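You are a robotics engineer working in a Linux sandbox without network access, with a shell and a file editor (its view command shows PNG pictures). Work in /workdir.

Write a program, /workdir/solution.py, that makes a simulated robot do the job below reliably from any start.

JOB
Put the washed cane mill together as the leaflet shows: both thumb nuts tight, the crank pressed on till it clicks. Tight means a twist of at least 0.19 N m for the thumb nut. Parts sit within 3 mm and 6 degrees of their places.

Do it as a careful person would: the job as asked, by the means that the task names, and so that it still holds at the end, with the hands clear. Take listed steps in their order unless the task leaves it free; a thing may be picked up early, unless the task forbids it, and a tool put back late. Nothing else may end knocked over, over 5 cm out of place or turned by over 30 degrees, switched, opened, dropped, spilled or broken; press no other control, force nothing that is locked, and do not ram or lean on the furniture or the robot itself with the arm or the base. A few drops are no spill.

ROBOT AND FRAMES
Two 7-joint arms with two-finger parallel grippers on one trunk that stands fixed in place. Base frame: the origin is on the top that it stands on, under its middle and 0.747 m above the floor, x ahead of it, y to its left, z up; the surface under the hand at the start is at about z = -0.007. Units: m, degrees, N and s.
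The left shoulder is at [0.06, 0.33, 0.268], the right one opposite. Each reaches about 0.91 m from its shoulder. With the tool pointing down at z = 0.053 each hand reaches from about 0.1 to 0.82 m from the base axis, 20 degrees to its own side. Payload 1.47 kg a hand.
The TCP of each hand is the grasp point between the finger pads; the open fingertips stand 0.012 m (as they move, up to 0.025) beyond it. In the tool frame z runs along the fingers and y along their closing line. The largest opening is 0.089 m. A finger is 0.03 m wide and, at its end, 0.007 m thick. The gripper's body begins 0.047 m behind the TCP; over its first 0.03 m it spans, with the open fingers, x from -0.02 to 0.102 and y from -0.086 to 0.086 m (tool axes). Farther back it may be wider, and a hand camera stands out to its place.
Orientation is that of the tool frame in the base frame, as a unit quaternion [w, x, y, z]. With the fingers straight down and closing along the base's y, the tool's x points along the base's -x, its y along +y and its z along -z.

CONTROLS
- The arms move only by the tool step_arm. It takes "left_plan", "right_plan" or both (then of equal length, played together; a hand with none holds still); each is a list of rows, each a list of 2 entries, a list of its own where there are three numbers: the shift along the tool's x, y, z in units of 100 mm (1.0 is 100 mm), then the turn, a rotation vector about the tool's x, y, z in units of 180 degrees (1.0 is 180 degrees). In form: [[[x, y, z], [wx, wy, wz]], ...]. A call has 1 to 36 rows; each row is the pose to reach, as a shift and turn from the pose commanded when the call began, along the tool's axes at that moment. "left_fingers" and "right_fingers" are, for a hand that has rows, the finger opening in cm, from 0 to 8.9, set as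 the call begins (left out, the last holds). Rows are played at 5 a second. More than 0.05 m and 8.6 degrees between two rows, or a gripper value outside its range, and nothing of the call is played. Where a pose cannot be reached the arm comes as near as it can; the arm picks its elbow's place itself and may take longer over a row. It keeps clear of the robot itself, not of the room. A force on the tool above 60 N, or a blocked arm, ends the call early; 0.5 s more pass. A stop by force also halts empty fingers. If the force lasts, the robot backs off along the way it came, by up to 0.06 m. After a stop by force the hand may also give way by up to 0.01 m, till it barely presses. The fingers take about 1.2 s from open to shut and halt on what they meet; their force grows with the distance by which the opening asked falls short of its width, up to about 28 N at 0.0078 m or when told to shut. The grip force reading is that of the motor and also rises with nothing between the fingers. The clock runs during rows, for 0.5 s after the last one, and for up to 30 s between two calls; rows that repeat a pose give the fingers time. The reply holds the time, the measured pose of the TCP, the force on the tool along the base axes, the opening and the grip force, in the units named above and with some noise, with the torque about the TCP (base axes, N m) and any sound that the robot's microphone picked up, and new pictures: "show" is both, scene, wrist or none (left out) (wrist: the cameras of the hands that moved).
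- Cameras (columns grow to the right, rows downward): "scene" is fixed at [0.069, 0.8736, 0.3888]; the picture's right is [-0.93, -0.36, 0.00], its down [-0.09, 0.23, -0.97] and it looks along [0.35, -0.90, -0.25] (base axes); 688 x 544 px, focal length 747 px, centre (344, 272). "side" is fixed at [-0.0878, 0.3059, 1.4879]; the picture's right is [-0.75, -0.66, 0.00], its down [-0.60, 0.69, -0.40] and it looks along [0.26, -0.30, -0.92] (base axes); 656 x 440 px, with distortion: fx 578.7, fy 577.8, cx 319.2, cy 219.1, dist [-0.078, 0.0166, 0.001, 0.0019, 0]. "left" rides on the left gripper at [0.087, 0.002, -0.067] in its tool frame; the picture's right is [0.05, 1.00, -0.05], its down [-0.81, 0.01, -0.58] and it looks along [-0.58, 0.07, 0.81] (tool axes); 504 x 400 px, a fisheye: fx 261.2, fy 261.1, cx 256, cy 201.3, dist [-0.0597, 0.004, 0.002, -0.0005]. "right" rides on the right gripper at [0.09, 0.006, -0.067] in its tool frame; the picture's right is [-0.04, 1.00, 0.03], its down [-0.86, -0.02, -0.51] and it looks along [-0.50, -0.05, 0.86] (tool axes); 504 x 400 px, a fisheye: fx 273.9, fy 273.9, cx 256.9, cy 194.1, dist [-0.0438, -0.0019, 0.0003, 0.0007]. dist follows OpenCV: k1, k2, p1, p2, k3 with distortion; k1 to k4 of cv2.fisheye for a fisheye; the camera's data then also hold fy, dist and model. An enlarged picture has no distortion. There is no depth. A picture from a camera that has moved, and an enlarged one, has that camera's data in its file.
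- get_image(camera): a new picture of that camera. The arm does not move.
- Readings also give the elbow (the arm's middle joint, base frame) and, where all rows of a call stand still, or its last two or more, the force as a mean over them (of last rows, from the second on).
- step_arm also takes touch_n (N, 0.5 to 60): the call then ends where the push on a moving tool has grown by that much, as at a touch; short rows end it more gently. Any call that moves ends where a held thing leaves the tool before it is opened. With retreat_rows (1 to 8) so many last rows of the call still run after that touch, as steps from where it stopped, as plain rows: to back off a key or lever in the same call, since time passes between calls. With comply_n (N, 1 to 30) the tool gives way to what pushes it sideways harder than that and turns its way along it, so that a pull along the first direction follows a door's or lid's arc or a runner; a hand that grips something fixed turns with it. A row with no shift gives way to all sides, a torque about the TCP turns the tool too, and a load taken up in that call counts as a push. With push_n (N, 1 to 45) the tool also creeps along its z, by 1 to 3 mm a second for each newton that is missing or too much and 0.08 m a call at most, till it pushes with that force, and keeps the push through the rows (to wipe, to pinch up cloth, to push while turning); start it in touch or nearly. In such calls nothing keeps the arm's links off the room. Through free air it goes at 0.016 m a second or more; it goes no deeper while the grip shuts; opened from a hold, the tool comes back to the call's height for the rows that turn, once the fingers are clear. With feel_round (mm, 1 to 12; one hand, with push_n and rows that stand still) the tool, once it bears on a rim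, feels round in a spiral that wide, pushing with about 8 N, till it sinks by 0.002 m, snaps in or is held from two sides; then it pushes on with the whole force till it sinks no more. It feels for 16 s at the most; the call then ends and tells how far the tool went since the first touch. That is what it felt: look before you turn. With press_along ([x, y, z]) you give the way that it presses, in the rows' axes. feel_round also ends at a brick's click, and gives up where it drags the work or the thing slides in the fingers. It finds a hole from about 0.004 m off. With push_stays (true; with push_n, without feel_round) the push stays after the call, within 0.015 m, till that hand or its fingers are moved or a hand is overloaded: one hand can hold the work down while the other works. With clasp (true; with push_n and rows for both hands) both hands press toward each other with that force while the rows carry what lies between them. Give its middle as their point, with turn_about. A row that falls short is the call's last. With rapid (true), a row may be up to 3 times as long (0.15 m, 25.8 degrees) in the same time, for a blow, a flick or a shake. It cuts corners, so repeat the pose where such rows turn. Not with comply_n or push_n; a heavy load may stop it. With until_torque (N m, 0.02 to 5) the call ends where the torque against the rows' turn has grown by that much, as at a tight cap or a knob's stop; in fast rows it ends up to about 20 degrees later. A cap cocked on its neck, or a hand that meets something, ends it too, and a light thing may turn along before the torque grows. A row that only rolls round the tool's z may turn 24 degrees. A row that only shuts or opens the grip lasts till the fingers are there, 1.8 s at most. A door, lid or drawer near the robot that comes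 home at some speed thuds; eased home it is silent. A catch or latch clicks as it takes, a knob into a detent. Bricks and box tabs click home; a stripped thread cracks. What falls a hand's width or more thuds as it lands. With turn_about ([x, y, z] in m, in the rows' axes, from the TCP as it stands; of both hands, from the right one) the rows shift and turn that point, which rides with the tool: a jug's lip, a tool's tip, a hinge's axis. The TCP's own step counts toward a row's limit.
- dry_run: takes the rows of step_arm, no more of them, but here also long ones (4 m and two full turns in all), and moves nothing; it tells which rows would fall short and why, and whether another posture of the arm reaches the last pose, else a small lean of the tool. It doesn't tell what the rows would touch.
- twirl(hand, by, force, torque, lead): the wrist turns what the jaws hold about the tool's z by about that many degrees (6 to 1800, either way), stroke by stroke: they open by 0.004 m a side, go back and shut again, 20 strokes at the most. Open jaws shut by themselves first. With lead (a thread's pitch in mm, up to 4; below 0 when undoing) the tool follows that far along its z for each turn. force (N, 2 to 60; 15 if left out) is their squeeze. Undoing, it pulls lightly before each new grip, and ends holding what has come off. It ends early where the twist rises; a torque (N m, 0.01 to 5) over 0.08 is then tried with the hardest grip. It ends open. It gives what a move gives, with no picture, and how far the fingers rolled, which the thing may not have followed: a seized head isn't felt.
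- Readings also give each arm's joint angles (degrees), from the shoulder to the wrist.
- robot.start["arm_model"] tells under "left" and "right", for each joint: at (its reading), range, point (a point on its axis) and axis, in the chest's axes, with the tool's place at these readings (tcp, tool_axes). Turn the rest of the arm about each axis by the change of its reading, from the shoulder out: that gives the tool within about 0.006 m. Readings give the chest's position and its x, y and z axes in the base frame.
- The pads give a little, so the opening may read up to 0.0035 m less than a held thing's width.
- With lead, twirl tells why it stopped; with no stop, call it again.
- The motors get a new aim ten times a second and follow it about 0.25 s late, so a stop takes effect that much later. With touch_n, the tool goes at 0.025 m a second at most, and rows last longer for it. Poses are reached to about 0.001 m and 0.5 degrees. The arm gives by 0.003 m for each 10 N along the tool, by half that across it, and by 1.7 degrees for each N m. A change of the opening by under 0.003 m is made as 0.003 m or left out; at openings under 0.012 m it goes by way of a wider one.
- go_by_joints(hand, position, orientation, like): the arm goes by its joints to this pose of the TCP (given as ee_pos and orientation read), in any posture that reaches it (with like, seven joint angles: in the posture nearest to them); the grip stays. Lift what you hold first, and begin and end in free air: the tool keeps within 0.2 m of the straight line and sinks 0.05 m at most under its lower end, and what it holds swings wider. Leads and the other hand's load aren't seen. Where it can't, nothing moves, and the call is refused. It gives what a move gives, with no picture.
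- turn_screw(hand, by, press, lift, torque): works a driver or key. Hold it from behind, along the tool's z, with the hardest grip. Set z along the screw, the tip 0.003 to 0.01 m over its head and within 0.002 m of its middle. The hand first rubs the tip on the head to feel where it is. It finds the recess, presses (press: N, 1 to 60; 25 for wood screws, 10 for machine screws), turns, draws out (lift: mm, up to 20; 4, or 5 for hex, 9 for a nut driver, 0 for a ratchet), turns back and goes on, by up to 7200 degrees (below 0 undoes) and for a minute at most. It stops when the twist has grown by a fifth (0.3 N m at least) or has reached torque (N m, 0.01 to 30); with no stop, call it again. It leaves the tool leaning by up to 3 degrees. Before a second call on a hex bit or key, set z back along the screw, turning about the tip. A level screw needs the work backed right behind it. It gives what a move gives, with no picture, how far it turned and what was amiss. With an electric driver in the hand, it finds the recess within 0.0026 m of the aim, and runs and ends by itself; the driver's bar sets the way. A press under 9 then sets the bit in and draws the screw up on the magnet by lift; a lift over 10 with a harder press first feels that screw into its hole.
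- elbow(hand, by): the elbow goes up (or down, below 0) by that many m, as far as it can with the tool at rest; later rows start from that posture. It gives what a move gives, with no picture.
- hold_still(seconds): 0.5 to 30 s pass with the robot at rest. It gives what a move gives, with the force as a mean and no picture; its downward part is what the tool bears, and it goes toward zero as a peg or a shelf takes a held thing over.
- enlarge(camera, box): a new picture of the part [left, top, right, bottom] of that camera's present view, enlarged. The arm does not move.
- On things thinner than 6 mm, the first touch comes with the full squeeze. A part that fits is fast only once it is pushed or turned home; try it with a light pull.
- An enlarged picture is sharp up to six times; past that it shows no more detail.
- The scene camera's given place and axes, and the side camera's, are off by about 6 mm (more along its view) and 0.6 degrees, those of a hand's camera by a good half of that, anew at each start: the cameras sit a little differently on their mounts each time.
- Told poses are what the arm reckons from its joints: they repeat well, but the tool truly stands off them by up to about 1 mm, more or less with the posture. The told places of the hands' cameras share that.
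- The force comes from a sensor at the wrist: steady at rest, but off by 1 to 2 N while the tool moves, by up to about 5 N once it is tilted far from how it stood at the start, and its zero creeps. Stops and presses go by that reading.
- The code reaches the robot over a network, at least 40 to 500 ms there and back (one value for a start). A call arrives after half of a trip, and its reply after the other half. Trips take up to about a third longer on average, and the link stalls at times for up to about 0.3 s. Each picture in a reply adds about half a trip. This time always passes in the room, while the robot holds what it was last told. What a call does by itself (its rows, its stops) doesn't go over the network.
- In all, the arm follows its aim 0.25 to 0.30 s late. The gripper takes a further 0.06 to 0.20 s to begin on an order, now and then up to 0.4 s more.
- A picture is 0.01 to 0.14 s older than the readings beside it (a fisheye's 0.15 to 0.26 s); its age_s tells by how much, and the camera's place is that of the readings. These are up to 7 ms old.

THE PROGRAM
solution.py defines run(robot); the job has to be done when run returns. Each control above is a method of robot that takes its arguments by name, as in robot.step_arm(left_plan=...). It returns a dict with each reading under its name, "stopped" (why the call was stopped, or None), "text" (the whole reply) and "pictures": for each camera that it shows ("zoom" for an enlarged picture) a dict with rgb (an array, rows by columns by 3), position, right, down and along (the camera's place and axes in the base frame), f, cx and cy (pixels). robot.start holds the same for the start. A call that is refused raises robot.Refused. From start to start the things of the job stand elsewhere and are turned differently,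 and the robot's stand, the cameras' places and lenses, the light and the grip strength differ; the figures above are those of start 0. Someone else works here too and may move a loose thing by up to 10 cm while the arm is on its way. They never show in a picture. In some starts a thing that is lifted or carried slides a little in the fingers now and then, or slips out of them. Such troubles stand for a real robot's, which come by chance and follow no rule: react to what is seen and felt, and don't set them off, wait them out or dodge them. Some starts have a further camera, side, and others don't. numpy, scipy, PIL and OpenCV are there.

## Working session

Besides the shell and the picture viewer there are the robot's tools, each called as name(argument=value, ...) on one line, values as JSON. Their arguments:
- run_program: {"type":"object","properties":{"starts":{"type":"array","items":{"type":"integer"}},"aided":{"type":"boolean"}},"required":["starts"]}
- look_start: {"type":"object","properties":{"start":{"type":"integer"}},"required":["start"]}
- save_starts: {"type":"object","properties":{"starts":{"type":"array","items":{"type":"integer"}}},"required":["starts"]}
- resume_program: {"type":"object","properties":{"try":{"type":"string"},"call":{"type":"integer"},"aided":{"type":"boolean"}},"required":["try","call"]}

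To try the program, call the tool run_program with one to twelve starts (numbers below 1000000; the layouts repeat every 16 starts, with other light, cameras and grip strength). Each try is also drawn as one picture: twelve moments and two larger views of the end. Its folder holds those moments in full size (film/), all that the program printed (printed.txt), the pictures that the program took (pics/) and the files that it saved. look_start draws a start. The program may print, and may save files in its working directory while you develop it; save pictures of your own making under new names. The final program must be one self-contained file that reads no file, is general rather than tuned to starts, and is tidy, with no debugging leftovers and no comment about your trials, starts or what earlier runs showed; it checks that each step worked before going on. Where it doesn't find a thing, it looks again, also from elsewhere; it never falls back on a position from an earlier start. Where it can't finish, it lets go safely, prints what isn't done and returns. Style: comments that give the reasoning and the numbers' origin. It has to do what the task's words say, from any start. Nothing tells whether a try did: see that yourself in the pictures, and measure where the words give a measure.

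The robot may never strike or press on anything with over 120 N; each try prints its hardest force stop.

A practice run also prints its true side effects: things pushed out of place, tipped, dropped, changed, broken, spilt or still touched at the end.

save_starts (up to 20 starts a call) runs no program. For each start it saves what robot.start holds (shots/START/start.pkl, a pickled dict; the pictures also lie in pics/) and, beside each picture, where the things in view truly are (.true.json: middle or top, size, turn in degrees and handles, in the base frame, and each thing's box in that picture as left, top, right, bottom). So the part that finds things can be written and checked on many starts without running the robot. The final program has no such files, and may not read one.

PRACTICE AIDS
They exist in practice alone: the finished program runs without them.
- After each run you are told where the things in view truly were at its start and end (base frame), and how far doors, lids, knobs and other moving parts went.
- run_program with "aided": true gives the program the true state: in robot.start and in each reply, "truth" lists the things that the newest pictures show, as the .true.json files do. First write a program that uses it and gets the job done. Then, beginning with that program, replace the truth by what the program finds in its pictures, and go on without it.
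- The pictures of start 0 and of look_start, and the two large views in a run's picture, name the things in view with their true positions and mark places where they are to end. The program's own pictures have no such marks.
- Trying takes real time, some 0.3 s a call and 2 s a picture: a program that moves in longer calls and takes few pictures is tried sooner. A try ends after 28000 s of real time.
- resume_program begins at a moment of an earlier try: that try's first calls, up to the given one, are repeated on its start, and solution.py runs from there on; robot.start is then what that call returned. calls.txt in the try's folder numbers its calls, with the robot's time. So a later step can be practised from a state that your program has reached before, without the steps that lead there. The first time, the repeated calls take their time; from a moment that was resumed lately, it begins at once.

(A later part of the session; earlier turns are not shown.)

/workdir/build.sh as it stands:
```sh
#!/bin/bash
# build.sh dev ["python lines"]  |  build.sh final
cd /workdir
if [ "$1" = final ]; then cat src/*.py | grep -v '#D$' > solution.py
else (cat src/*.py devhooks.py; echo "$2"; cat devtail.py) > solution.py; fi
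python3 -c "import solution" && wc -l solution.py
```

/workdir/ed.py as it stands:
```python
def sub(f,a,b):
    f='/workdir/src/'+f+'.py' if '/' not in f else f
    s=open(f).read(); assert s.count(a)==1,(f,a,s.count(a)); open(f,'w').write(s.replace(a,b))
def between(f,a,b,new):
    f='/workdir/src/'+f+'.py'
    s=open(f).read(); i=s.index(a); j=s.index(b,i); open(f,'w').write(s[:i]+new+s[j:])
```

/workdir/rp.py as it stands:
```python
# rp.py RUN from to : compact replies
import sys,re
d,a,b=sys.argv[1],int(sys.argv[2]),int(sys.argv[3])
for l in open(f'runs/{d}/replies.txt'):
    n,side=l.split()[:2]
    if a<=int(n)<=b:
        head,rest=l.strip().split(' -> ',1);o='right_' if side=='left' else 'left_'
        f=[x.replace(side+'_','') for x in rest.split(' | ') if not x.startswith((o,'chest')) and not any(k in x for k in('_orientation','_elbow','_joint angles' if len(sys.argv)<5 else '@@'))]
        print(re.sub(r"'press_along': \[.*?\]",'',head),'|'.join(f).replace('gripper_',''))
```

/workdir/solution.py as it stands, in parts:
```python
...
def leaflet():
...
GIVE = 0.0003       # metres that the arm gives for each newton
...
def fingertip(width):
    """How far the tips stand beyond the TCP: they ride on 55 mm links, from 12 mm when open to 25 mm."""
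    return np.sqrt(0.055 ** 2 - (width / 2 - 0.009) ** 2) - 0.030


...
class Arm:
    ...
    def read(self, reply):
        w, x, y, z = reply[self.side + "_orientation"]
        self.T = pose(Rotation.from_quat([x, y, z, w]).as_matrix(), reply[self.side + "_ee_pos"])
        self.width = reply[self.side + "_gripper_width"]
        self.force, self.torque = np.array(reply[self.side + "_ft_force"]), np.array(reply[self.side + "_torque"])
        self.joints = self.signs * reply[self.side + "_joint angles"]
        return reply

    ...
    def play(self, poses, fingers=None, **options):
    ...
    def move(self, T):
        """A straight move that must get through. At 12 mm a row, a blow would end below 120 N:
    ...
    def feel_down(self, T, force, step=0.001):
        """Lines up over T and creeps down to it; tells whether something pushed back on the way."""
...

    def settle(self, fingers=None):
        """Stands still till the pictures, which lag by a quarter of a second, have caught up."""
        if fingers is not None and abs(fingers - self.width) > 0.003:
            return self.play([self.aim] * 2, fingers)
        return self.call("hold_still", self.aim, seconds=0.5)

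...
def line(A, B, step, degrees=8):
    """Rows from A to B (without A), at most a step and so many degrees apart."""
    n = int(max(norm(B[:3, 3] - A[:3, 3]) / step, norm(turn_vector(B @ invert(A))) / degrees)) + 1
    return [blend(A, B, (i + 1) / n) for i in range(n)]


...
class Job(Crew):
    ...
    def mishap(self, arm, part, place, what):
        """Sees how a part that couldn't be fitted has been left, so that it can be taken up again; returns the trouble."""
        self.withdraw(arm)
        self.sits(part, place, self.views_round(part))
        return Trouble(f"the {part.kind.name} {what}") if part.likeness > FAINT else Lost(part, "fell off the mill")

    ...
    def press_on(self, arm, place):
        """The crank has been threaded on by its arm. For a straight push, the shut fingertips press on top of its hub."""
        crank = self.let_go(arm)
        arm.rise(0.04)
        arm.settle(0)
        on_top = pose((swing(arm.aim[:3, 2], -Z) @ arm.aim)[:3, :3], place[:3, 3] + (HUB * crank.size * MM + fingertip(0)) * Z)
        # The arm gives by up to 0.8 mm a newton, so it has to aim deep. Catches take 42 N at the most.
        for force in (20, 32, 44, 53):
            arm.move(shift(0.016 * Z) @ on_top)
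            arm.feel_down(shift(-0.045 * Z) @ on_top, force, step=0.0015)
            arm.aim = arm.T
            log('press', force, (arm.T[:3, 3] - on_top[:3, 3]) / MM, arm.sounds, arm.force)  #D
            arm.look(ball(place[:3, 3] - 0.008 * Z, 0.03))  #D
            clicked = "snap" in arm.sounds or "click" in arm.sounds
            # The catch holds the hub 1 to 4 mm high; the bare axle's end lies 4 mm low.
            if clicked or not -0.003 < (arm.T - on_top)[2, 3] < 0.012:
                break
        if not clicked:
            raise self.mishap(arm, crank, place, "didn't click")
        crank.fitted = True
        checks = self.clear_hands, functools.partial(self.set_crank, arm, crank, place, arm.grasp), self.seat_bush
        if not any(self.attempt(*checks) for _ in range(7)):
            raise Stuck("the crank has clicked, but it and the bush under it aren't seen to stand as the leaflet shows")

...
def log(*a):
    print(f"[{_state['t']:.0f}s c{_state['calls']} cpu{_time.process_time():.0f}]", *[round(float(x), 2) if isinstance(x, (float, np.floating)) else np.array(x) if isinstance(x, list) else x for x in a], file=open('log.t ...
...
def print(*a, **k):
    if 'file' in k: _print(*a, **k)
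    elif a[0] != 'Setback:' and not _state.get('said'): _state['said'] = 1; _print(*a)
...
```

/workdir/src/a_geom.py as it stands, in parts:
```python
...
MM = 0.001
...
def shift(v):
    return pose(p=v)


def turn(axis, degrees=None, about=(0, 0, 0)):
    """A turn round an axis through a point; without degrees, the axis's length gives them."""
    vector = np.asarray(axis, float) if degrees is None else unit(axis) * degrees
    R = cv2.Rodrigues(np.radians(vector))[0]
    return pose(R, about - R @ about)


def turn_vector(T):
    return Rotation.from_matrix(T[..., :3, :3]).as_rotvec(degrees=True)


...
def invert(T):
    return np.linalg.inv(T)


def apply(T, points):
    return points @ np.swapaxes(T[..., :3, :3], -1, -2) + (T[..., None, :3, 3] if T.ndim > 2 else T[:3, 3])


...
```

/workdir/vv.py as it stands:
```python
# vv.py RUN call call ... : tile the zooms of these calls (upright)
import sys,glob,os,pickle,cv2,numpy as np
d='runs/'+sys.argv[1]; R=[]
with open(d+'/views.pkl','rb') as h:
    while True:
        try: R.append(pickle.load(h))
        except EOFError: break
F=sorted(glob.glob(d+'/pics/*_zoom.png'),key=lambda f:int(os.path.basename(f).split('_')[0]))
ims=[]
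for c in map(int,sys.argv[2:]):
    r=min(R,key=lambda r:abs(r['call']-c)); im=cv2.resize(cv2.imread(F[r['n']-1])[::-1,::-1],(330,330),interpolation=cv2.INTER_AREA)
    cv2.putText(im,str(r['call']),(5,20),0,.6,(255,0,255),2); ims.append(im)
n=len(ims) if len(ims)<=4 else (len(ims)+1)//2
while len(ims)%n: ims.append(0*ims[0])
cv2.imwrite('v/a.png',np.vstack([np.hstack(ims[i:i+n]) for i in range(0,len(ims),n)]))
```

```bash
cd /workdir; python3 rp.py 041_start51 766 784 x 2>&1 | cut -c1-520 | grep -v enlarge | head -20; for d in runs/04[01]_start* runs/039_start*; do echo "$(basename $d) $(grep '\] press [0-9]' $d/log.txt | head -4 | sed 's/.*\] press//' | tail -1 | cut -c1-120)"; done
```

```text
766 left step_arm {'touch_n': 6} t: 1691.8|ee_pos: [0.3394, 0.0661, 0.1917]|ft_force: [0.2, -0.4, -0.6]|torque: [0.07, 0.0, 0.01]|width: 0.0152|force: 27.7|joint angles: [39.5, -20.3, -1.5, 146.6, 16.4, 45.6, -63.9]|left joints allow a turn about the tool's z of: [170.0, -270.0]
768 left step_arm {'left_fingers': 2.1044176246017834} t: 1693.3|ee_pos: [0.3394, 0.0662, 0.1917]|ft_force: [-0.1, -0.1, 0.0]|mean force: [0.1, -0.19, -0.12]|torque: [0.02, 0.01, 0.03]|width: 0.0205|force: 0.0|joint angles: [39.5, -20.3, -1.5, 146.6, 16.4, 45.6, -63.9]|left joints allow a turn about the tool's z of: [170.0, -270.0]
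769 left step_arm {} t: 1695.1|ee_pos: [0.3382, 0.0664, 0.2307]|ft_force: [-0.1, 0.1, -0.1]|torque: [0.0, 0.02, 0.02]|width: 0.0205|force: 0.0|joint angles: [38.8, -23.5, -1.2, 142.4, 14.8, 52.8, -61.8]|left joints allow a turn about the tool's z of: [170.0, -270.0]
770 left step_arm {'left_fingers': 0.0} t: 1696.6|ee_pos: [0.3384, 0.0663, 0.2309]|ft_force: [-0.1, 0.1, -0.1]|mean force: [0.03, 0.05, -0.11]|torque: [-0.01, 0.02, 0.02]|width: 0.0|force: 22.9|joint angles: [38.8, -23.5, -1.2, 142.4, 14.8, 52.8, -61.8]|left joints allow a turn about the tool's z of: [170.0, -270.0]
771 left step_arm {'touch_n': 8} t: 1698.9|ee_pos: [0.3407, 0.0974, 0.2167]|ft_force: [0.4, -0.2, 0.0]|torque: [0.06, 0.06, 0.02]|width: 0.0|force: 22.6|joint angles: [35.3, -19.7, 4.0, 138.6, 1.6, 61.0, -53.1]|left joints allow a turn about the tool's z of: [130.0, -270.0]
772 left step_arm {'touch_n': 20} t: 1703.2|ee_pos: [0.3415, 0.0973, 0.2022]|ft_force: [0.0, 0.2, 1.3]|torque: [0.06, 0.03, 0.03]|width: 0.0|force: 22.7|joint angles: [35.2, -18.7, 4.2, 140.3, 1.4, 58.2, -52.8]|left joints allow a turn about the tool's z of: [130.0, -270.0]|stopped in row 18 (left hand): the force on the tool changed by as much as was asked; the commanded pose now lies on the row's line, as far along as the tool got
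774 left step_arm {} t: 1704.8|ee_pos: [0.34, 0.0978, 0.2164]|ft_force: [0.1, -0.1, 0.2]|torque: [0.02, 0.04, 0.02]|width: 0.0|force: 22.6|joint angles: [35.2, -19.7, 4.0, 138.6, 1.8, 61.1, -53.2]|left joints allow a turn about the tool's z of: [130.0, -270.0]
775 left step_arm {'touch_n': 32} t: 1709.6|ee_pos: [0.3406, 0.0979, 0.2023]|ft_force: [-0.4, 0.1, 1.7]|torque: [0.09, 0.0, 0.02]|width: 0.0|force: 22.3|joint angles: [35.0, -18.7, 4.3, 140.2, 1.5, 58.6, -52.8]|left joints allow a turn about the tool's z of: [130.0, -270.0]|stopped in row 21 (left hand): the force on the tool changed by as much as was asked; the commanded pose now lies on the row's line, as far along as the tool got
777 left step_arm {} t: 1711.2|ee_pos: [0.34, 0.0984, 0.216]|ft_force: [0.1, -0.4, -0.2]|torque: [0.08, 0.03, 0.01]|width: 0.0|force: 23.0|joint angles: [35.1, -19.7, 4.0, 138.7, 1.9, 61.1, -53.7]|left joints allow a turn about the tool's z of: [130.0, -270.0]
778 left step_arm {'touch_n': 44} t: 1716.8|ee_pos: [0.3406, 0.0978, 0.2024]|ft_force: [0.4, 0.2, 1.6]|torque: [0.07, 0.05, 0.03]|width: 0.0|force: 22.5|joint angles: [35.0, -18.6, 4.4, 140.2, 1.6, 58.6, -53.3]|left joints allow a turn about the tool's z of: [130.0, -270.0]|stopped in row 25 (left hand): the force on the tool changed by as much as was asked; the commanded pose now lies on the row's line, as far along as the tool got
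780 left step_arm {} t: 1718.3|ee_pos: [0.3388, 0.0985, 0.216]|ft_force: [0.1, 0.0, -0.1]|torque: [0.02, 0.03, 0.03]|width: 0.0|force: 22.7|joint angles: [34.9, -20.2, 4.3, 139.3, 1.9, 60.6, -53.1]|left joints allow a turn about the tool's z of: [130.0, -270.0]
781 left step_arm {} t: 1719.2|ee_pos: [0.3393, 0.0977, 0.2155]|ft_force: [0.2, 0.2, 0.1]|torque: [-0.01, 0.03, 0.02]|width: 0.0|force: 22.5|joint angles: [35.0, -20.0, 4.3, 139.1, 1.9, 60.6, -53.0]|left joints allow a turn about the tool's z of: [130.0, -270.0]
782 left step_arm {'touch_n': 53} t: 1725.3|ee_pos: [0.3403, 0.0978, 0.2022]|ft_force: [0.3, 0.3, 1.3]|torque: [0.05, 0.0, 0.02]|width: 0.0|force: 22.3|joint angles: [34.8, -19.0, 4.4, 140.6, 1.9, 58.1, -53.1]|left joints allow a turn about the tool's z of: [130.0, -270.0]|stopped in row 27 (left hand): the force on the tool changed by as much as was asked; the commanded pose now lies on the row's line, as far along as the tool got
784 left step_arm {} t: 1727.5|ee_pos: [0.3396, 0.0975, 0.2516]|ft_force: [0.3, -0.3, 0.0]|torque: [0.07, 0.06, 0.01]|width: 0.0|force: 22.7|joint angles: [34.7, -21.7, 4.3, 134.5, 2.0, 66.9, -53.1]|left joints allow a turn about the tool's z of: [130.0, -270.0]
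040_start33  32 [-0.05  0.06  0.51] heard: snap [-0.4  0.9  1. ]
040_start42  20 [ 0.64 -1.01  0.38] heard: snap [ 0.3 -0.8 -0.4]
040_start44  53 [ 0.79 -0.58 -0.17] heard: snap [ 0.5  0.2 -0.8]
040_start45 
040_start46 
040_start47  20 [ 0.34 -0.38  0.46] heard: snap [-0.3 -0.1  0.1]
040_start48  44 [1.27 0.3  0.86] heard: snap [-0.5 -1.2  2.2]
040_start50  44 [-0.02  0.13  0.39] heard: snap [-0.5  0.5  1.9]
040_start52  32 [0.33 0.03 0.24] heard: snap [ 0.5 -0.9  0.3]
040_start59  32 [-0.15  0.34  1.22] heard: snap [ 0.   0.5 -0.3]
041_start45  32 [0.88 0.36 0.07] heard: snap [ 0.2  0.1 -0.6]
041_start46  53 [ 0.12 -0.11  0.27] heard: snap [0.9 0.  1. ]
041_start49  44 [ 0.15 -0.29  0.36] heard: snap [-0.5  0.4  1.1]
041_start51  53 [ 0.14 -0.04  1.72]  [0.3 0.3 1.3]
041_start53  44 [0.45 0.86 0.38] heard: snap [ 0.2 -0.2  0.8]
041_start54  32 [-0.16 -0.05  0.8 ] heard: snap [0.5 0.4 1. ]
041_start55  20 [ 0.09 -1.11  0.06] heard: snap [ 0.9 -0.3  0.2]
041_start56  44 [0.53 0.16 0.15] heard: snap [-0.1  0.   0.9]
041_start57  32 [ 0.07 -0.33 -0.01] heard: snap [1.  0.2 0.9]
041_start58  44 [ 0.11  0.24 -0.04] heard: snap [0.6 1.1 1.4]
041_start61  20 [ 0.96 -0.03  0.53] heard: snap [ 0.6 -0.3  0.3]
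041_start62  32 [ 0.04 -0.16  0.14] heard: snap [-0.1  0.6  0.3]
039_start28  20 [0.51 1.84 0.15] heard: snap [-0.6 -0.7  2. ]
039_start33 
039_start35  53 [-0.13 -0.03  0.57] heard: snap [0.8 1.  1.4]
039_start37  44 [0.46 0.47 0.41] heard: snap [ 0.6 -0.8  0.9]
039_start39  32 [ 0.66 -0.44  0.47] heard: snap [0.4 0.5 0.3]
039_start40  44 [ 0.68 -0.73  0.75] heard: snap [0.2 1.4 0.8]
039_start9  32 [-0.01  0.58  1.22] heard: snap [ 0.  -0.1  0.2]
```

```bash
cd /workdir; python3 vv.py 041_start51 773 783 831
```

```text
(no output)
```

View /workdir/v/a.png

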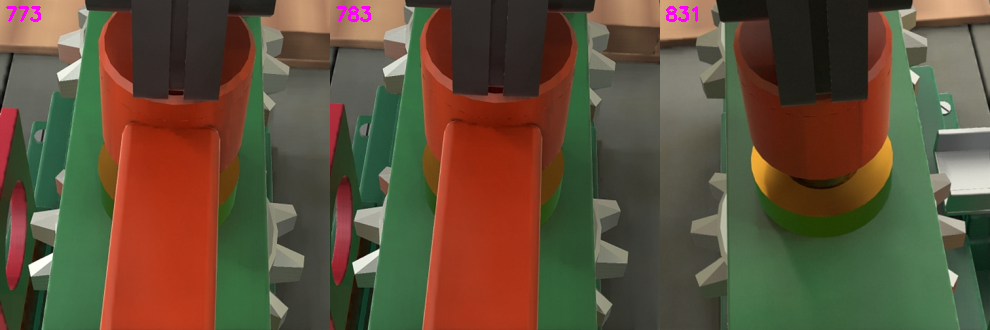

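```bash
cd /workdir; sed -n 1,18p src/f_arm.py; grep -n -A12 "    def read" src/f_arm.py; cat devtail.py; grep -n "def \|^[A-Za-z]" devhooks.py | head -30
```

```text
# ----------------------------------------------------------------------------
# An arm with its hand and camera
# ----------------------------------------------------------------------------

# From arm_model: shoulder to elbow, elbow to wrist, the two offsets from there to the TCP,
# and the angles by which the roll joints' axes lie off the two links.
UPPER_ARM, FOREARM, WRIST_OUT, WRIST_BACK = 0.2977, 0.3512, 0.076, 0.247
UPPER_SKEW, FORE_SKEW = 10.2, 12.75
UPPER_LINK = Shape([rod(85, -80, 340)], step=20)
# The camera's housing is a cube of 28 mm behind its lens: here as balls (x, y, z, radius).
CAMERA = np.array(list(itertools.product((-7, 7), (-8, 8), (-23, -11), [10]))) * MM
WIDEST = 0.089
GIVE = 0.0003       # metres that the arm gives for each newton
WARILY = 8          # newtons: four times what the sensor errs by on the move
DOWN = np.diag([1.0, -1, -1, 1])    # fingers down, camera toward +x


class Trouble(Exception):
96:    def read(self, reply):
97-        w, x, y, z = reply[self.side + "_orientation"]
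98-        self.T = pose(Rotation.from_quat([x, y, z, w]).as_matrix(), reply[self.side + "_ee_pos"])
99-        self.width = reply[self.side + "_gripper_width"]
100-        self.force, self.torque = np.array(reply[self.side + "_ft_force"]), np.array(reply[self.side + "_torque"])
101-        self.joints = self.signs * reply[self.side + "_joint angles"]
102-        return reply
103-
104-    def call(self, control, aim=None, **arguments):
105-        """Rows count from the commanded pose, which isn't told: it is kept track of as `aim`."""
106-        try:
107-            reply = self.read(getattr(self.robot, control)(**arguments))
108-        except self.robot.Refused as refusal:

_run = run
def run(robot):
    try:
        _run(robot)
    except _Enough:
        pass
    except Exception:
        log('CRASH', _tb.format_exc()); print('CRASH')
    log('END')
3:import pickle, time as _time, traceback as _tb
4:np.set_printoptions(precision=2, suppress=True, linewidth=200)
6:def log(*a):
9:def _dcall(self, control, aim=None, **k):
18:def _dlook(self, points):
25:Arm.call, Arm.look = _dcall, _dlook
27:import os as _os
28:RESUME = None
29:def _checkpoint(self):
37:Job.checkpoint = _checkpoint
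38:def restore(job, f):
47:def _dinit(self, robot):
50:Job.__init__ = _dinit
51:Job.look_round = lambda self: restore(self, RESUME) if RESUME else _look_round(self)
52:UPTO = 99
53:class _Enough(Exception): pass
54:def _dadvance(self, step):
57:Job.advance = _dadvance
59:def print(*a, **k):
62:MESS = ()
63:def _mess(self):
67:            def go():
79:def _dlook_round(self):
82:Job.look_round = _dlook_round
```

```bash
cd /workdir; export OPENBLAS_NUM_THREADS=1; cp -r src src_041; python3 - <<'EOF'
from ed import *
between('j_job','''        # The arm gives by up to 0.8 mm a newton, so it has to aim deep.''','''        crank.fitted = True''','''        arm.move(shift(0.016 * Z) @ on_top)
        unloaded, clicked = (arm.force, arm.torque), False
        # The catch holds the hub 1 to 4 mm high; the bare axle's end lies 4 mm low.
        if arm.feel_down(shift(-0.012 * Z) @ on_top, 3) and -0.003 < (arm.T - on_top)[2, 3] < 0.012:
            touching = arm.aim
            # Catches take 42 N at the most, and friction some more; the robot's own limit is 60.
            for force in np.minimum(np.arange(6, 70, 3), 55):
                arm.bear_on(place[:3, 3], force, *unloaded)
                log('press', force, (arm.T[:3, 3] - on_top[:3, 3]) / MM, turn_vector(arm.T @ invert(on_top)), arm.sounds, arm.force - unloaded[0], 'aim', (arm.aim[:3, 3] - on_top[:3, 3]) / MM, turn_vector(arm.aim @ invert(on_top)), 'tq', arm.torque - unloaded[1] + np.cross(arm.T[:3, 3] - on_top[:3, 3] + fingertip(0) * Z, arm.force - unloaded[0]))  #D
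                if clicked := "snap" in arm.sounds or "click" in arm.sounds:
                    break
            arm.play(line(arm.aim, touching, 0.003))
        if not clicked:
            raise self.mishap(arm, crank, place, "didn't click")
''')
sub('j_job','arm.bear_on(place[:3, 3], force','arm.bear_on(apply(on_top, fingertip(0) * Z), force')
sub('f_arm','''    def settle(self''','''    def bear_on(self, point, force, no_force, no_torque):
        """Brings the push on a point nearer to this force, plumb down. Under load the arm also strays and tilts,
        so the hand yields to the sideways force and to the torque round the point."""
        load = self.force - no_force
        torque = self.torque - no_torque + np.cross(self.T[:3, 3] - point, load)
        pivot = point + (self.aim - self.T)[:3, 3]
        self.play([shift(GIVE * (load - force * Z)) @ turn(TILT * torque, about=pivot) @ self.aim] * 3)

    def settle(self''')
sub('f_arm','''WARILY = 8 ''','''TILT = 1.7          # degrees that it gives for each newton metre
WARILY = 8 ''')
EOF
./build.sh dev "
_leaflet = leaflet
def leaflet(): return [_leaflet()[i] for i in (0, 3, 10, 11, 16)]
Job.seat_bush = lambda self: None
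"; python3 -c "
import solution as s;print([x.name for x in s.leaflet()])"; grep -n -A8 "^def turn(" src/a_geom.py
```

```text
2295 solution.py
['bush in the base (middle)', 'long-axle roller in its bush (middle)', 'top plate on the posts', 'bush in the top plate (middle)', 'crank clicked onto the long axle']
58:def turn(axis, degrees=None, about=(0, 0, 0)):
59-    """A turn round an axis through a point; without degrees, the axis's length gives them."""
60-    vector = np.asarray(axis, float) if degrees is None else unit(axis) * degrees
61-    R = cv2.Rodrigues(np.radians(vector))[0]
62-    return pose(R, about - R @ about)
63-
64-
65-def turn_vector(T):
66-    return Rotation.from_matrix(T[..., :3, :3]).as_rotvec(degrees=True)
```

run_program(starts=[51,44,46,35], aided=true)

```text
start 51: the program ran to its end; ended at 595 s after 351 calls; force stops 0; side effects: none; picture: runs/042_start51/film.png
truly, at the start (base frame, m): short-axle roller middle [0.547, 0.215, 0.052], turned -10.0 degrees; long-axle roller middle [0.239, 0.037, 0.067], turned 90.0 degrees; short-axle roller middle [0.447, 0.437, 0.052], turned -29.0 degrees; flanged bush middle [0.164, 0.49, 0.005], turned -30.0 degrees; flanged bush middle [0.525, 0.328, 0.005], turned -123.0 degrees; flanged bush middle [0.266, 0.11, 0.005], turned 33.0 degrees; flanged bush middle [0.359, 0.564, 0.005], turned 12.0 degrees; flanged bush middle [0.24, 0.221, 0.005], turned -148.0 degrees; flanged bush middle [0.169, 0.411, 0.005], turned 164.0 degrees; mill top plate middle [0.286, -0.186, 0.016], turned -85.0 degrees; feed plate middle [0.421, -0.27, 0.036], turned -92.0 degrees; juice chute middle [0.449, 0.039, 0.005], turned -139.0 degrees; tasting cup middle [0.531, 0.111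, 0.011], turned 140.0 degrees; juice strainer middle [0.356, -0.295, 0.01], turned -104.0 degrees; thumb nut middle [0.108, -0.148, 0.003], turned 172.0 degrees; thumb nut middle [0.484, -0.146, 0.003], turned -8.0 degrees
truly, at the end (base frame, m): short-axle roller middle [0.547, 0.215, 0.052], turned -10.0 degrees; long-axle roller middle [0.341, 0.097, 0.103], turned 120.0 degrees; short-axle roller middle [0.447, 0.437, 0.052], turned -29.0 degrees; flanged bush middle [0.164, 0.49, 0.005], turned -30.0 degrees; flanged bush middle [0.34, 0.098, 0.041], turned -141.0 degrees; flanged bush middle [0.266, 0.11, 0.005], turned 33.0 degrees; flanged bush middle [0.341, 0.097, 0.135], turned -67.0 degrees; flanged bush middle [0.24, 0.221, 0.005], turned -148.0 degrees; flanged bush middle [0.169, 0.411, 0.005], turned 164.0 degrees; mill top plate middle [0.34, 0.098, 0.132], turned -92.0 degrees; feed plate middle [0.421, -0.27, 0.036], turned -92.0 degrees; juice chute middle [0.449, 0.039, 0.005], turned -139.0 degrees; tasting cup middle [0.531, 0.111, 0.011], turned 140.0 degrees; juice strainer middle [0.356, -0.295, 0.01], turned -104.0 degrees; thumb nut middle [0.108, -0.148, 0.003], turned 172.0 degrees; thumb nut middle [0.484, -0.146, 0.003], turned -8.0 degrees

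start 44: the program ran to its end; ended at 784 s after 393 calls; force stops 0; side effects: none; picture: runs/042_start44/film.png
truly, at the start (base frame, m): short-axle roller middle [0.27, 0.263, 0.032], turned -98.0 degrees; long-axle roller middle [0.195, 0.05, 0.068], turned 108.0 degrees; short-axle roller middle [0.539, 0.294, 0.056], turned -80.0 degrees; flanged bush middle [0.327, 0.2, 0.014], turned -4.0 degrees; flanged bush middle [0.422, 0.46, 0.009], turned 41.0 degrees; flanged bush middle [0.16, -0.114, 0.009], turned -158.0 degrees; flanged bush middle [0.224, 0.437, 0.009], turned -54.0 degrees; flanged bush middle [0.293, 0.147, 0.009], turned 36.0 degrees; flanged bush middle [0.517, 0.035, 0.009], turned -44.0 degrees; mill top plate middle [0.262, -0.306, 0.02], turned -91.0 degrees; feed plate middle [0.382, -0.356, 0.04], turned -88.0 degrees; juice chute middle [0.462, -0.296, 0.01], turned -51.0 degrees; tasting cup middle [0.144, -0.216, 0.014], turned 97.0 degrees; juice strainer middle [0.423, -0.535, 0.008], turned -65.0 degrees; thumb nut middle [0.391, -0.259, 0.012], turned 142.0 degrees; thumb nut middle [0.496, -0.182, 0.007], turned 53.0 degrees
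truly, at the end (base frame, m): short-axle roller middle [0.27, 0.263, 0.032], turned -98.0 degrees; long-axle roller middle [0.332, -0.002, 0.109], turned 132.0 degrees; short-axle roller middle [0.539, 0.294, 0.056], turned -80.0 degrees; flanged bush middle [0.327, 0.2, 0.014], turned -4.0 degrees; flanged bush middle [0.332, -0.002, 0.142], turned -21.0 degrees; flanged bush middle [0.16, -0.114, 0.009], turned -158.0 degrees; flanged bush middle [0.224, 0.437, 0.009], turned -54.0 degrees; flanged bush middle [0.293, 0.147, 0.009], turned 36.0 degrees; flanged bush middle [0.332, -0.002, 0.045], turned -46.0 degrees; mill top plate middle [0.331, -0.002, 0.138], turned -91.0 degrees; feed plate middle [0.382, -0.356, 0.04], turned -88.0 degrees; juice chute middle [0.462, -0.296, 0.01], turned -51.0 degrees; tasting cup middle [0.144, -0.216, 0.014], turned 97.0 degrees; juice strainer middle [0.423, -0.535, 0.008], turned -65.0 degrees; thumb nut middle [0.391, -0.259, 0.012], turned 142.0 degrees; thumb nut middle [0.496, -0.182, 0.007], turned 53.0 degrees

start 46: the program ran to its end; ended at 605 s after 373 calls; force stops 0; side effects: none; picture: runs/042_start46/film.png
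truly, at the start (base frame, m): short-axle roller middle [0.562, -0.005, 0.058], turned -143.0 degrees; long-axle roller middle [0.429, 0.414, 0.07], turned -45.0 degrees; short-axle roller middle [0.462, 0.205, 0.058], turned -88.0 degrees; flanged bush middle [0.141, 0.149, 0.009], turned -129.0 degrees; flanged bush middle [0.275, -0.053, 0.009], turned -139.0 degrees; flanged bush middle [0.213, 0.054, 0.009], turned -6.0 degrees; flanged bush middle [0.16, 0.311, 0.013], turned -80.0 degrees; flanged bush middle [0.42, -0.281, 0.015], turned -178.0 degrees; flanged bush middle [0.196, 0.174, 0.009], turned -8.0 degrees; mill top plate middle [0.316, -0.353, 0.021], turned -84.0 degrees; feed plate middle [0.476, -0.395, 0.042], turned -83.0 degrees; juice chute middle [0.415, -0.347, 0.015], turned -46.0 degrees; tasting cup middle [0.131, -0.189, 0.015], turned -70.0 degrees; juice strainer middle [0.417, -0.566, 0.009], turned -11.0 degrees; thumb nut middle [0.23, 0.244, 0.013], turned 76.0 degrees; thumb nut middle [0.453, -0.128, 0.008], turned 42.0 degrees
truly, at the end (base frame, m): short-axle roller middle [0.562, -0.005, 0.058], turned -143.0 degrees; long-axle roller middle [0.347, -0.051, 0.111], turned -104.0 degrees; short-axle roller middle [0.462, 0.205, 0.058], turned -88.0 degrees; flanged bush middle [0.141, 0.149, 0.009], turned -129.0 degrees; flanged bush middle [0.275, -0.053, 0.009], turned -139.0 degrees; flanged bush middle [0.347, -0.051, 0.144], turned 29.0 degrees; flanged bush middle [0.16, 0.311, 0.013], turned -80.0 degrees; flanged bush middle [0.347, -0.051, 0.046], turned 159.0 degrees; flanged bush middle [0.196, 0.174, 0.009], turned -8.0 degrees; mill top plate middle [0.346, -0.051, 0.14], turned 97.0 degrees; feed plate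 middle [0.476, -0.395, 0.042], turned -83.0 degrees; juice chute middle [0.415, -0.347, 0.015], turned -46.0 degrees; tasting cup middle [0.131, -0.189, 0.015], turned -70.0 degrees; juice strainer middle [0.417, -0.566, 0.009], turned -11.0 degrees; thumb nut middle [0.23, 0.244, 0.013], turned 76.0 degrees; thumb nut middle [0.453, -0.128, 0.008], turned 42.0 degrees

start 35: the program ran to its end; ended at 591 s after 363 calls; force stops 0; side effects: none; picture: runs/042_start35/film.png
truly, at the start (base frame, m): short-axle roller middle [0.547, 0.215, 0.052], turned -10.0 degrees; long-axle roller middle [0.239, 0.037, 0.067], turned 90.0 degrees; short-axle roller middle [0.447, 0.437, 0.052], turned -29.0 degrees; flanged bush middle [0.164, 0.49, 0.005], turned -30.0 degrees; flanged bush middle [0.525, 0.328, 0.005], turned -123.0 degrees; flanged bush middle [0.266, 0.11, 0.005], turned 33.0 degrees; flanged bush middle [0.359, 0.564, 0.005], turned 12.0 degrees; flanged bush middle [0.24, 0.221, 0.005], turned -148.0 degrees; flanged bush middle [0.169, 0.411, 0.005], turned 164.0 degrees; mill top plate middle [0.286, -0.186, 0.016], turned -85.0 degrees; feed plate middle [0.421, -0.27, 0.036], turned -92.0 degrees; juice chute middle [0.449, 0.039, 0.005], turned -139.0 degrees; tasting cup middle [0.531, 0.111, 0.011], turned 140.0 degrees; juice strainer middle [0.356, -0.295, 0.01], turned -104.0 degrees; thumb nut middle [0.108, -0.148, 0.003], turned 172.0 degrees; thumb nut middle [0.484, -0.146, 0.003], turned -8.0 degrees
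truly, at the end (base frame, m): short-axle roller middle [0.547, 0.215, 0.052], turned -10.0 degrees; long-axle roller middle [0.341, 0.097, 0.103], turned 120.0 degrees; short-axle roller middle [0.447, 0.437, 0.052], turned -29.0 degrees; flanged bush middle [0.164, 0.49, 0.005], turned -30.0 degrees; flanged bush middle [0.34, 0.097, 0.041], turned -156.0 degrees; flanged bush middle [0.266, 0.11, 0.005], turned 33.0 degrees; flanged bush middle [0.341, 0.097, 0.135], turned -76.0 degrees; flanged bush middle [0.24, 0.221, 0.005], turned -148.0 degrees; flanged bush middle [0.169, 0.411, 0.005], turned 164.0 degrees; mill top plate middle [0.34, 0.097, 0.132], turned -92.0 degrees; feed plate middle [0.421, -0.27, 0.036], turned -92.0 degrees; juice chute middle [0.449, 0.039, 0.005], turned -139.0 degrees; tasting cup middle [0.531, 0.111, 0.011], turned 140.0 degrees; juice strainer middle [0.356, -0.295, 0.01], turned -104.0 degrees; thumb nut middle [0.108, -0.148, 0.003], turned 172.0 degrees; thumb nut middle [0.484, -0.146, 0.003], turned -8.0 degrees
```

```bash
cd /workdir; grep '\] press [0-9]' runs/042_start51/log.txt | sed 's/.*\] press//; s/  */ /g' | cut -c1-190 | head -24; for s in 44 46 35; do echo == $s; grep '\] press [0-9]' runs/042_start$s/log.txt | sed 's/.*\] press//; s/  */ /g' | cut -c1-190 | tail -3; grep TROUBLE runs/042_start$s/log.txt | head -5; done
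```

```text
 6 [ 0.34 -0.16 1.71] [-0.24 -0.08 0. ] [0. 0.6 2.4] aim [-0.03 0.15 0.16] [-0.07 -0. 0. ] tq [-0.01 0.02 0.01]
 9 [ 0.54 -0.46 1.71] [-0.33 -0.16 0. ] [-0.4 1.3 7.6] aim [-0.02 0.34 -1.82] [-0.08 0.03 0.02] tq [ 0.05 -0. 0.01]
 12 [ 1.14 -0.06 1.91] [-0.33 -0.16 0. ] [-1.2 1.4 9.5] aim [-0.14 0.69 -3.14] [0.01 0.02 0.04] tq [ 0.07 -0.01 0.01]
 15 [ 0.74 -0.36 1.71] [ 0.08 -0.24 0. ] [-0.8 1.7 11.1] aim [-0.51 1.05 -4.79] [ 0.13 -0. 0.06] tq [ 0.04 -0.01 0. ]
 18 [ 0.84 -0.36 1.71] [ 0.07 -0.41 0. ] [-1.1 1.8 14.3] aim [-0.76 1.53 -6.86] [ 0.21 -0.02 0.06] tq [0.09 0.02 0. ]
 21 [ 1.04 -0.06 1.71] [-0.17 -0.48 0. ] [-1.7 2.1 17.5] aim [-1.07 2. -8.87] [0.35 0.02 0.06] tq [ 0.04 -0.02 0. ]
 24 [0.74 0.24 1.61] [-0.26 -0.56 0. ] [-1.9 2.3 20.5] aim [ -1.6 2.6 -10.82] [ 0.43 -0.02 0.06] tq [0.06 0.01 0. ]
 27 [ 0.94 -0.06 1.51] [-0.17 -0.48 0. ] [-1.9 2.4 23.8] aim [ -2.16 3.24 -12.77] [ 0.52 -0.01 0.07] tq [0.01 0.03 0. ]
 30 [0.94 0.04 1.51] [-0.09 -0.57 0. ] [-2.4 2.3 26.9] aim [ -2.71 3.96 -14.63] [0.54 0.04 0.07] tq [0.01 0.05 0. ]
 33 [0.94 0.34 1.51] [-0.34 -0.64 0. ] [-3.4 1.8 30.4] aim [ -3.39 4.64 -16.46] [0.56 0.13 0.07] tq [0.04 0. 0. ]
 36 [0.54 0.54 1.31] [-0.26 -0.89 0. ] [-1.6 1.1 31.3] aim [ -4.41 5.15 -18.14] [0.63 0.13 0.08] tq [0.05 0.03 0.01]
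 39 [0.54 0.54 1.31] [-0.43 -1.04 0. ] [-2.1 2.1 34.9] aim [ -4.87 5.44 -20.45] [0.71 0.19 0.1 ] tq [0.04 0.04 0.01]
 42 [0.14 0.74 0.21] [-0.43 -1.04 0. ] heard: snap [-1.3 2.5 38.4] aim [ -5.47 6.04 -22.58] [0.79 0.25 0.12] tq [ 0.15 0.04 -0.01]
== 44
 39 [0.01 1.91 1.16] [-0.01 -0.97 -0.24] [-0.9 -2.3 34.6] aim [ -4.2 -3.76 -20.82] [-0.79 0.27 -0.05] tq [-0.02 0.03 0.01]
 42 [0.01 1.81 1.16] [ 0.07 -1.05 -0.24] [-2. -1.8 37.6] aim [ -4.45 -4.43 -23.04] [-0.82 0.31 -0.03] tq [-0.04 0.03 -0.01]
 45 [-0.19 1.51 0.16] [ 0.15 -1.14 -0.24] heard: snap [-1.9 -1.4 40.5] aim [ -5.03 -4.95 -25.26] [-0.88 0.36 -0.04] tq [-0.1 0.04 0.01]
[634s c324 cpu68] TROUBLE the crank can't be put there as it is held
== 46
 39 [ 0.54 -0.64 1.04] [-0.21 -0.58 0.15] [-1.5 2.4 34.7] aim [ -2.95 5.36 -20.94] [ 0.69 0.6 -0.11] tq [ 0.08 0.04 -0.01]
 42 [ 0.54 -0.54 0.94] [-0.28 -0.67 0.15] [-2.4 2.2 37.5] aim [ -3.36 6.02 -23.13] [ 0.82 0.67 -0.13] tq [ 0.06 0.03 -0. ]
 45 [ 0.44 -0.24 -0.06] [-0.38 -0.43 0.15] heard: snap [-2.2 2.5 40.3] aim [ -4.06 6.63 -25.38] [ 0.93 0.72 -0.13] tq [ 0.14 -0.01 -0.01]
== 35
 36 [ 0.9 -0.85 0.6 ] [ 0.31 -0.82 -0.11] [-2.4 2.1 32.5] aim [ -4.21 3.58 -19.5 ] [ 1.21 0.05 -0.07] tq [ 0.05 0.08 -0. ]
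 39 [ 1. -0.95 0.6 ] [ 0.22 -0.9 -0.11] [-3.1 2.3 36. ] aim [ -4.87 4.17 -21.45] [ 1.29 0.18 -0.07] tq [0.06 0.06 0.01]
 42 [ 0.3 -0.15 -0.2 ] [ 0.14 -0.98 -0.11] heard: snap [-2.3 3. 37.9] aim [ -5.76 4.82 -23.25] [ 1.39 0.28 -0.06] tq [ 0.04 0.09 -0.01]
```

```bash
cd /workdir; export OPENBLAS_NUM_THREADS=1; ./build.sh final; python3 -m pyflakes solution.py 2>&1 | head; grep -n "log(\|checkpoint\|pickle\|open(\|truth\|#D\|TODO" solution.py | head; grep -n -i -E "(#|\"\"\").*\b(start [0-9]|runs?|earlier|tried|seen in|measured|practice|sim)\b" solution.py | cut -c1-210; awk 'length>140' solution.py | wc -l; sed -n 1,45p solution.py; python3 - <<'EOF'
import ast,re,collections
s=open('/workdir/solution.py').read();t=ast.parse(s)
names=set()
for n in ast.walk(t):
    if isinstance(n,(ast.FunctionDef,ast.ClassDef)): names.add(n.name)
    if isinstance(n,ast.Name) and isinstance(n.ctx,ast.Store): names.add(n.id)
    if isinstance(n,ast.Attribute) and isinstance(n.ctx,ast.Store): names.add(n.attr)
    if isinstance(n,ast.alias): names.add(n.asname or n.name)
    if isinstance(n,ast.arg): names.add(n.arg)
used=collections.Counter()
for n in ast.walk(t):
    if isinstance(n,ast.Name) and isinstance(n.ctx,ast.Load): used[n.id]+=1
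    if isinstance(n,ast.Attribute) and isinstance(n.ctx,ast.Load): used[n.attr]+=1
print('unused',[n for n in names if not used[n]])
import builtins
print('undefined',{n.id for n in ast.walk(t) if isinstance(n,ast.Name) and n.id not in names and not hasattr(builtins,n.id)})
for f in ast.walk(t):
    if isinstance(f,ast.FunctionDef):
        st={n.id for n in ast.walk(f) if isinstance(n,ast.Name) and isinstance(n.ctx,ast.Store)}|{a.arg for a in ast.walk(f) if isinstance(a,ast.arg)}
        ld={n.id for n in ast.walk(f) if isinstance(n,ast.Name) and isinstance(n.ctx,ast.Load)}
        if st-ld-{'_','self'}: print(f.name,st-ld-{'_','self'})
EOF
```

```text
2164 solution.py
python3.13: No module named pyflakes
302:# The kit's drawings, measured from enlarged pictures, in millimetres at size 1.
537:        # A step of height h, blurred, has the slope h / (2.5 blur). Edges that run over 30 degrees off cancel out.
676:    """For each direction, how much every pixel looks like an edge that runs so (0 to 255)."""
6
import collections
import contextlib
import functools
import itertools

import cv2
import numpy as np
from scipy.optimize import least_squares
from scipy.sparse.csgraph import dijkstra
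from scipy.spatial import ConvexHull
from scipy.spatial.transform import Rotation

cv2.setNumThreads(1)

MM = 0.001
X, Y, Z = np.eye(3)


# ----------------------------------------------------------------------------
# Poses: 4 x 4 matrices, metres and degrees
# ----------------------------------------------------------------------------

def norm(v):
    return np.sqrt(dot(v, v))


def unit(v):
    v = np.asarray(v, float)
    return v / np.maximum(norm(v), 1e-12)[..., None]


def dot(a, b):
    return np.einsum("...i,...i", a, b)


def wrap(degrees, period=360.0):
    return (degrees + period / 2) % period - period / 2


def angle(a, b):
    return np.degrees(np.arccos(np.clip(dot(unit(a), unit(b)), -1, 1)))


def bearing(v):
    return np.degrees(np.arctan2(v[..., 1], v[..., 0]))
unused ['run', '_']
undefined {'trouble', 'reason', 'refusal'}
outline {'step', 'eye'}
```

```bash
cd /workdir; awk 'length>136 {print FILENAME": "$0}' src/*.py | grep -v '#D$'; grep -h -E '^\s*(#|""")|  # ' src/a_geom.py src/b_solids.py src/d_vision.py src/e_search.py src/i_crew.py | grep -v '#D$' | grep -v -- '-----' | sed 's/^ *//' | cut -c1-150; sed -n '/^# What is fixed/,$p' src/c_parts.py; grep -n -B1 -A3 "def outline" src/b_solids.py | head -30
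```

```text
src/c_parts.py:               Grip(Z, 7.4, (35, -7, 11.65), (70, 7, 11.65), final=False), Grip(Y, 15.1, (56, 0, 8), (88, 0, 15.3), final=False)], weight=0.8)
src/h_plan.py:             for firm, spots in ((True, itertools.product((0, -5.5, 5.5, -11, 11), depths)), (False, turning_spots(kind, part, frame, width))):
src/h_plan.py:         above = (tools[..., 2, :3] @ np.swapaxes(hand[..., :3], -1, -2) - hand[..., None, :, 3]).min(-1) + tools[..., 2, 3] > self.scene.level
src/h_plan.py:             for lean, flip, offset, arm in itertools.product(range(-45, 46, 15), spins(2), (0, -0.006, 0.006, -0.012, 0.012), self.arms):
src/h_plan.py:                 row[:] = [np.where(final | (not stop.final), self.rough_costs(arm, stop, tools, hands).min(1), np.inf) for arm in self.arms]
src/i_crew.py:             return np.r_[np.ravel(np.divide(errors, (0.0004, 0.0004, 0.0008))), x[:12] / np.tile([3, 3, 5, 0.4, 0.4, 0.4], 2), x[15:17] / 0.05, x[18] / 3]
src/j_job.py:             self.scene.likeness(trial, views, 0.003 * freedom, (0.002 * freedom, 0.0004, 0.001 * freedom ** 2), (1, 3 * freedom, 2), axes, part)
src/j_job.py:             views = [arm.look(apply(pose(axes, pivot), reach * np.array([(-1, 0, 0), (0.6, 0, 0.4), (0, 0, 1), (0, 0.5, 0), (0, -0.5, 0)])))]
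src/j_job.py:         trials = [trial for trial in trials if self.scene.likeness(trial, views, 0.002, (0.0004, 0.0004, 0.002), instead_of=nut) > LIKELY]
# Poses: 4 x 4 matrices, metres and degrees
"""A turn round an axis through a point; without degrees, the axis's length gives them."""
"""The smallest turn that takes direction a to direction b."""
# Solids. One description serves twice: its signed distance tells what a hand
# would hit and what hides what, and its edges are fitted to the pictures.
# Lengths in this section are millimetres.
"""The hull of some corners, or several copies of it spaced evenly round z."""
"""A turned solid; its section is a list of (radius, height), counterclockwise."""
"""The lines along which the outer faces turn away from the eye."""
"""A round hole. It cuts 1 mm beyond its rims, so that no skin is left over its mouth."""
"""Solids joined together, less their bores; step is the spacing of the edge points."""
"""Points spread through the inside."""
"""Which points have this shape (grown by margin) between them and the eye."""
"""A shape standing somewhere; size is this kit's size against the nominal drawing."""
"""Signed distance in metres; beyond `within`, that of the bounding box will do."""
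# Fitting a shape's edges to enlarged (and so undistorted) pictures
# Brightness and two colour differences: brass on pine differs in colour more than in brightness.
FAINTEST_EDGE = 4.0     # grey levels; just above what the grain leaves after smoothing
"""An enlarged picture, the camera's pose, and the hand's own parts that stand in its way."""
# Only bodies near the line of sight can hide anything.
"""Edge points of the body (in its own frame) that this picture ought to show."""
"""Looks across each predicted edge for the real one, within reach (m).
# A step of height h, blurred, has the slope h / (2.5 blur). Edges that run over 30 degrees off cancel out.
"""Moves the body so that its edges lie on those in the pictures; returns the share of them that do,
# Pictures from different postures disagree by 0.15 % of their distance, so each may slide that far.
# An edge is good to half a pixel, and the drawing to 0.1 mm.
# Neighbouring points err together, and coarse rounds are less sure than fine ones.
# Searching a picture for a kind of part
# Hue from and to (degrees), saturation from and to; wide, since light and paint vary.
DIRECTIONS = 8      # edge directions told apart
FEATURES = 72       # edge points in a template
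CELL = 100 * MM     # over this much of the table, a part looks the same wherever it lies
self.certain = False    # whether it has been told from its twin, from near by and all round
self.balks = 0          # how often no way was found to take it
self.leeway = 6         # by how many degrees it may lie off the pose that its grasp was planned for
"""What is easily taken for this part: a roller with the other axle, or the part itself the other way round."""
"""A part that stands upright to within what the cameras err by does so exactly."""
"""Degrees between this pose and T, not counting turns that leave the part looking the same."""
"""Most of what lies round the mill is the grey table top: these gains make it grey."""
"""For each direction, how much every pixel looks like an edge that runs so (0 to 255)."""
# Strength levels off early, so that a dark nut on a dark table counts like a bright cup.
"""Each way of lying, at every heading that looks different."""
"""Lays templates over edge maps that are smeared and thinned out by a stride."""
"""Mean edge strength under each turned template, with its middle at each pixel of a square."""
"""Likely places of such parts lying at about that level: for each a score and its rival poses, the best first."""
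# Headings 15 degrees apart leave the far ends an eighth of the radius off: the first pass allows for that.
# Getting about, and looking round
AMPLE = 0.008                   # clearance for a swing: arm_model is good to 6 mm
SIGHT = unit((-0.36, 0, 1))     # in the tool frame: 20 degrees off the tool, it passes clear of the open fingers
"""The two arms in their scene. One works at a time, while the other waits out at its side."""
"""The narrowest gap round the arm and its load in these poses, counted up to what is ample."""
"""Swings over to T: directly if that way is free, else with the hand held out level on the way."""
# Held out further inward than 55 degrees, the hand would meet the pole between the arms.
"""Turned out a little further than sideways, the arm also has its shoulder's bulge out of the other's way."""
"""Brings a camera to look at the target, from as nearly that direction as it can, and returns its arm.
# In degrees off the direction: a twisted wrist, the own shoulder in the picture and a change of arms cost too.
"""Looks along the table, from the middle outward, for the mill's base."""
"""The hands' cameras sit some millimetres off their told places, and the holes leave about one.
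# One picture can't tell a large mill from a near one: the marks scale about the lens.
# Kits differ by 5 % in size, and by as much does the distance at which the mill was found.
"""Pictures of the table from six places in two rows, `out` mm off the mill, at about two pixels a millimetre."""
"""Looks the table over from two sides. While parts are missing, it goes on out to its edges, then from low down."""
"""Checks that the loose parts within the hand's sweep round a point still lie as they did.
"""Looks round the places where parts went missing: they may have been moved by 0.1 m, or have rolled."""
# What is fixed to the table round the mill, in the mill's frame. The two draining boards grow with the kit,
# about middles that stay put.
BOARDS = (
    ((-291.2, -19.3, 0),
     Shape([box((-118.5, 118.5), (-90.2, 90.2), (-20, BOARD)), box((-118.5, 118.5), (27.8, 84.8), (3, 22))], step=5)),
    ((308.1, 17.3, 0),
     Shape([box((-133, 134.5), (-105.5, 107.5), (-20, BOARD)), box((-35.3, -12), (51.5, 79.6), (3, 13.4)),
            box((104, 130), (82.1, 95.1), (3, 19.8)), box((106, 124.4), (52.5, 59.7), (3, 20.3)),
            box((-87.4, -78), (-105, -56), (3, 15.1)), box((73.6, 83), (-105, -56), (3, 15.1)),
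            box((20.5, 77.2), (58.6, 72.5), (3, 18.9))], [slot((24, 73.7), (62.1, 69.1), (BOARD, 18.9))], step=5)))
WALL = Shape([box((-1000, 1000), (440, 540), (0, 1200))], step=50)
LEAFLET_SECTION = ((0, 0), (154, 275), (170, 0))     # its stand, from the foot back and up
TABLE_X, TABLE_Y = (-630, 620), (-400, 420)
# The robot's own feet, columns and camera pole, in the base frame.
STANDS = (*(Shape([box((-25, 145), (y - 63, y + 63), (-20, 2)), rod(64, -10, 330, 60, y)], step=10) for y in (-330, 330)),
          Shape([rod(60, -10, 40), Convex([(x + back, y, z) for x in (-35, 35) for y in (-30, 30)
                                           for back, z in ((0, 0), (-95, 820))])], step=10))


43-
44:    def outline(self, eye, step):
45-        return np.zeros((0, 3)), np.zeros((0, 3))
46-
47-
--
96-
97:    def outline(self, eye, step):
98-        """The lines along which the outer faces turn away from the eye."""
99-        e = apply(self.inverse, eye)
100-        lines = [(np.zeros((0, 3)), np.zeros((0, 3)))]
```

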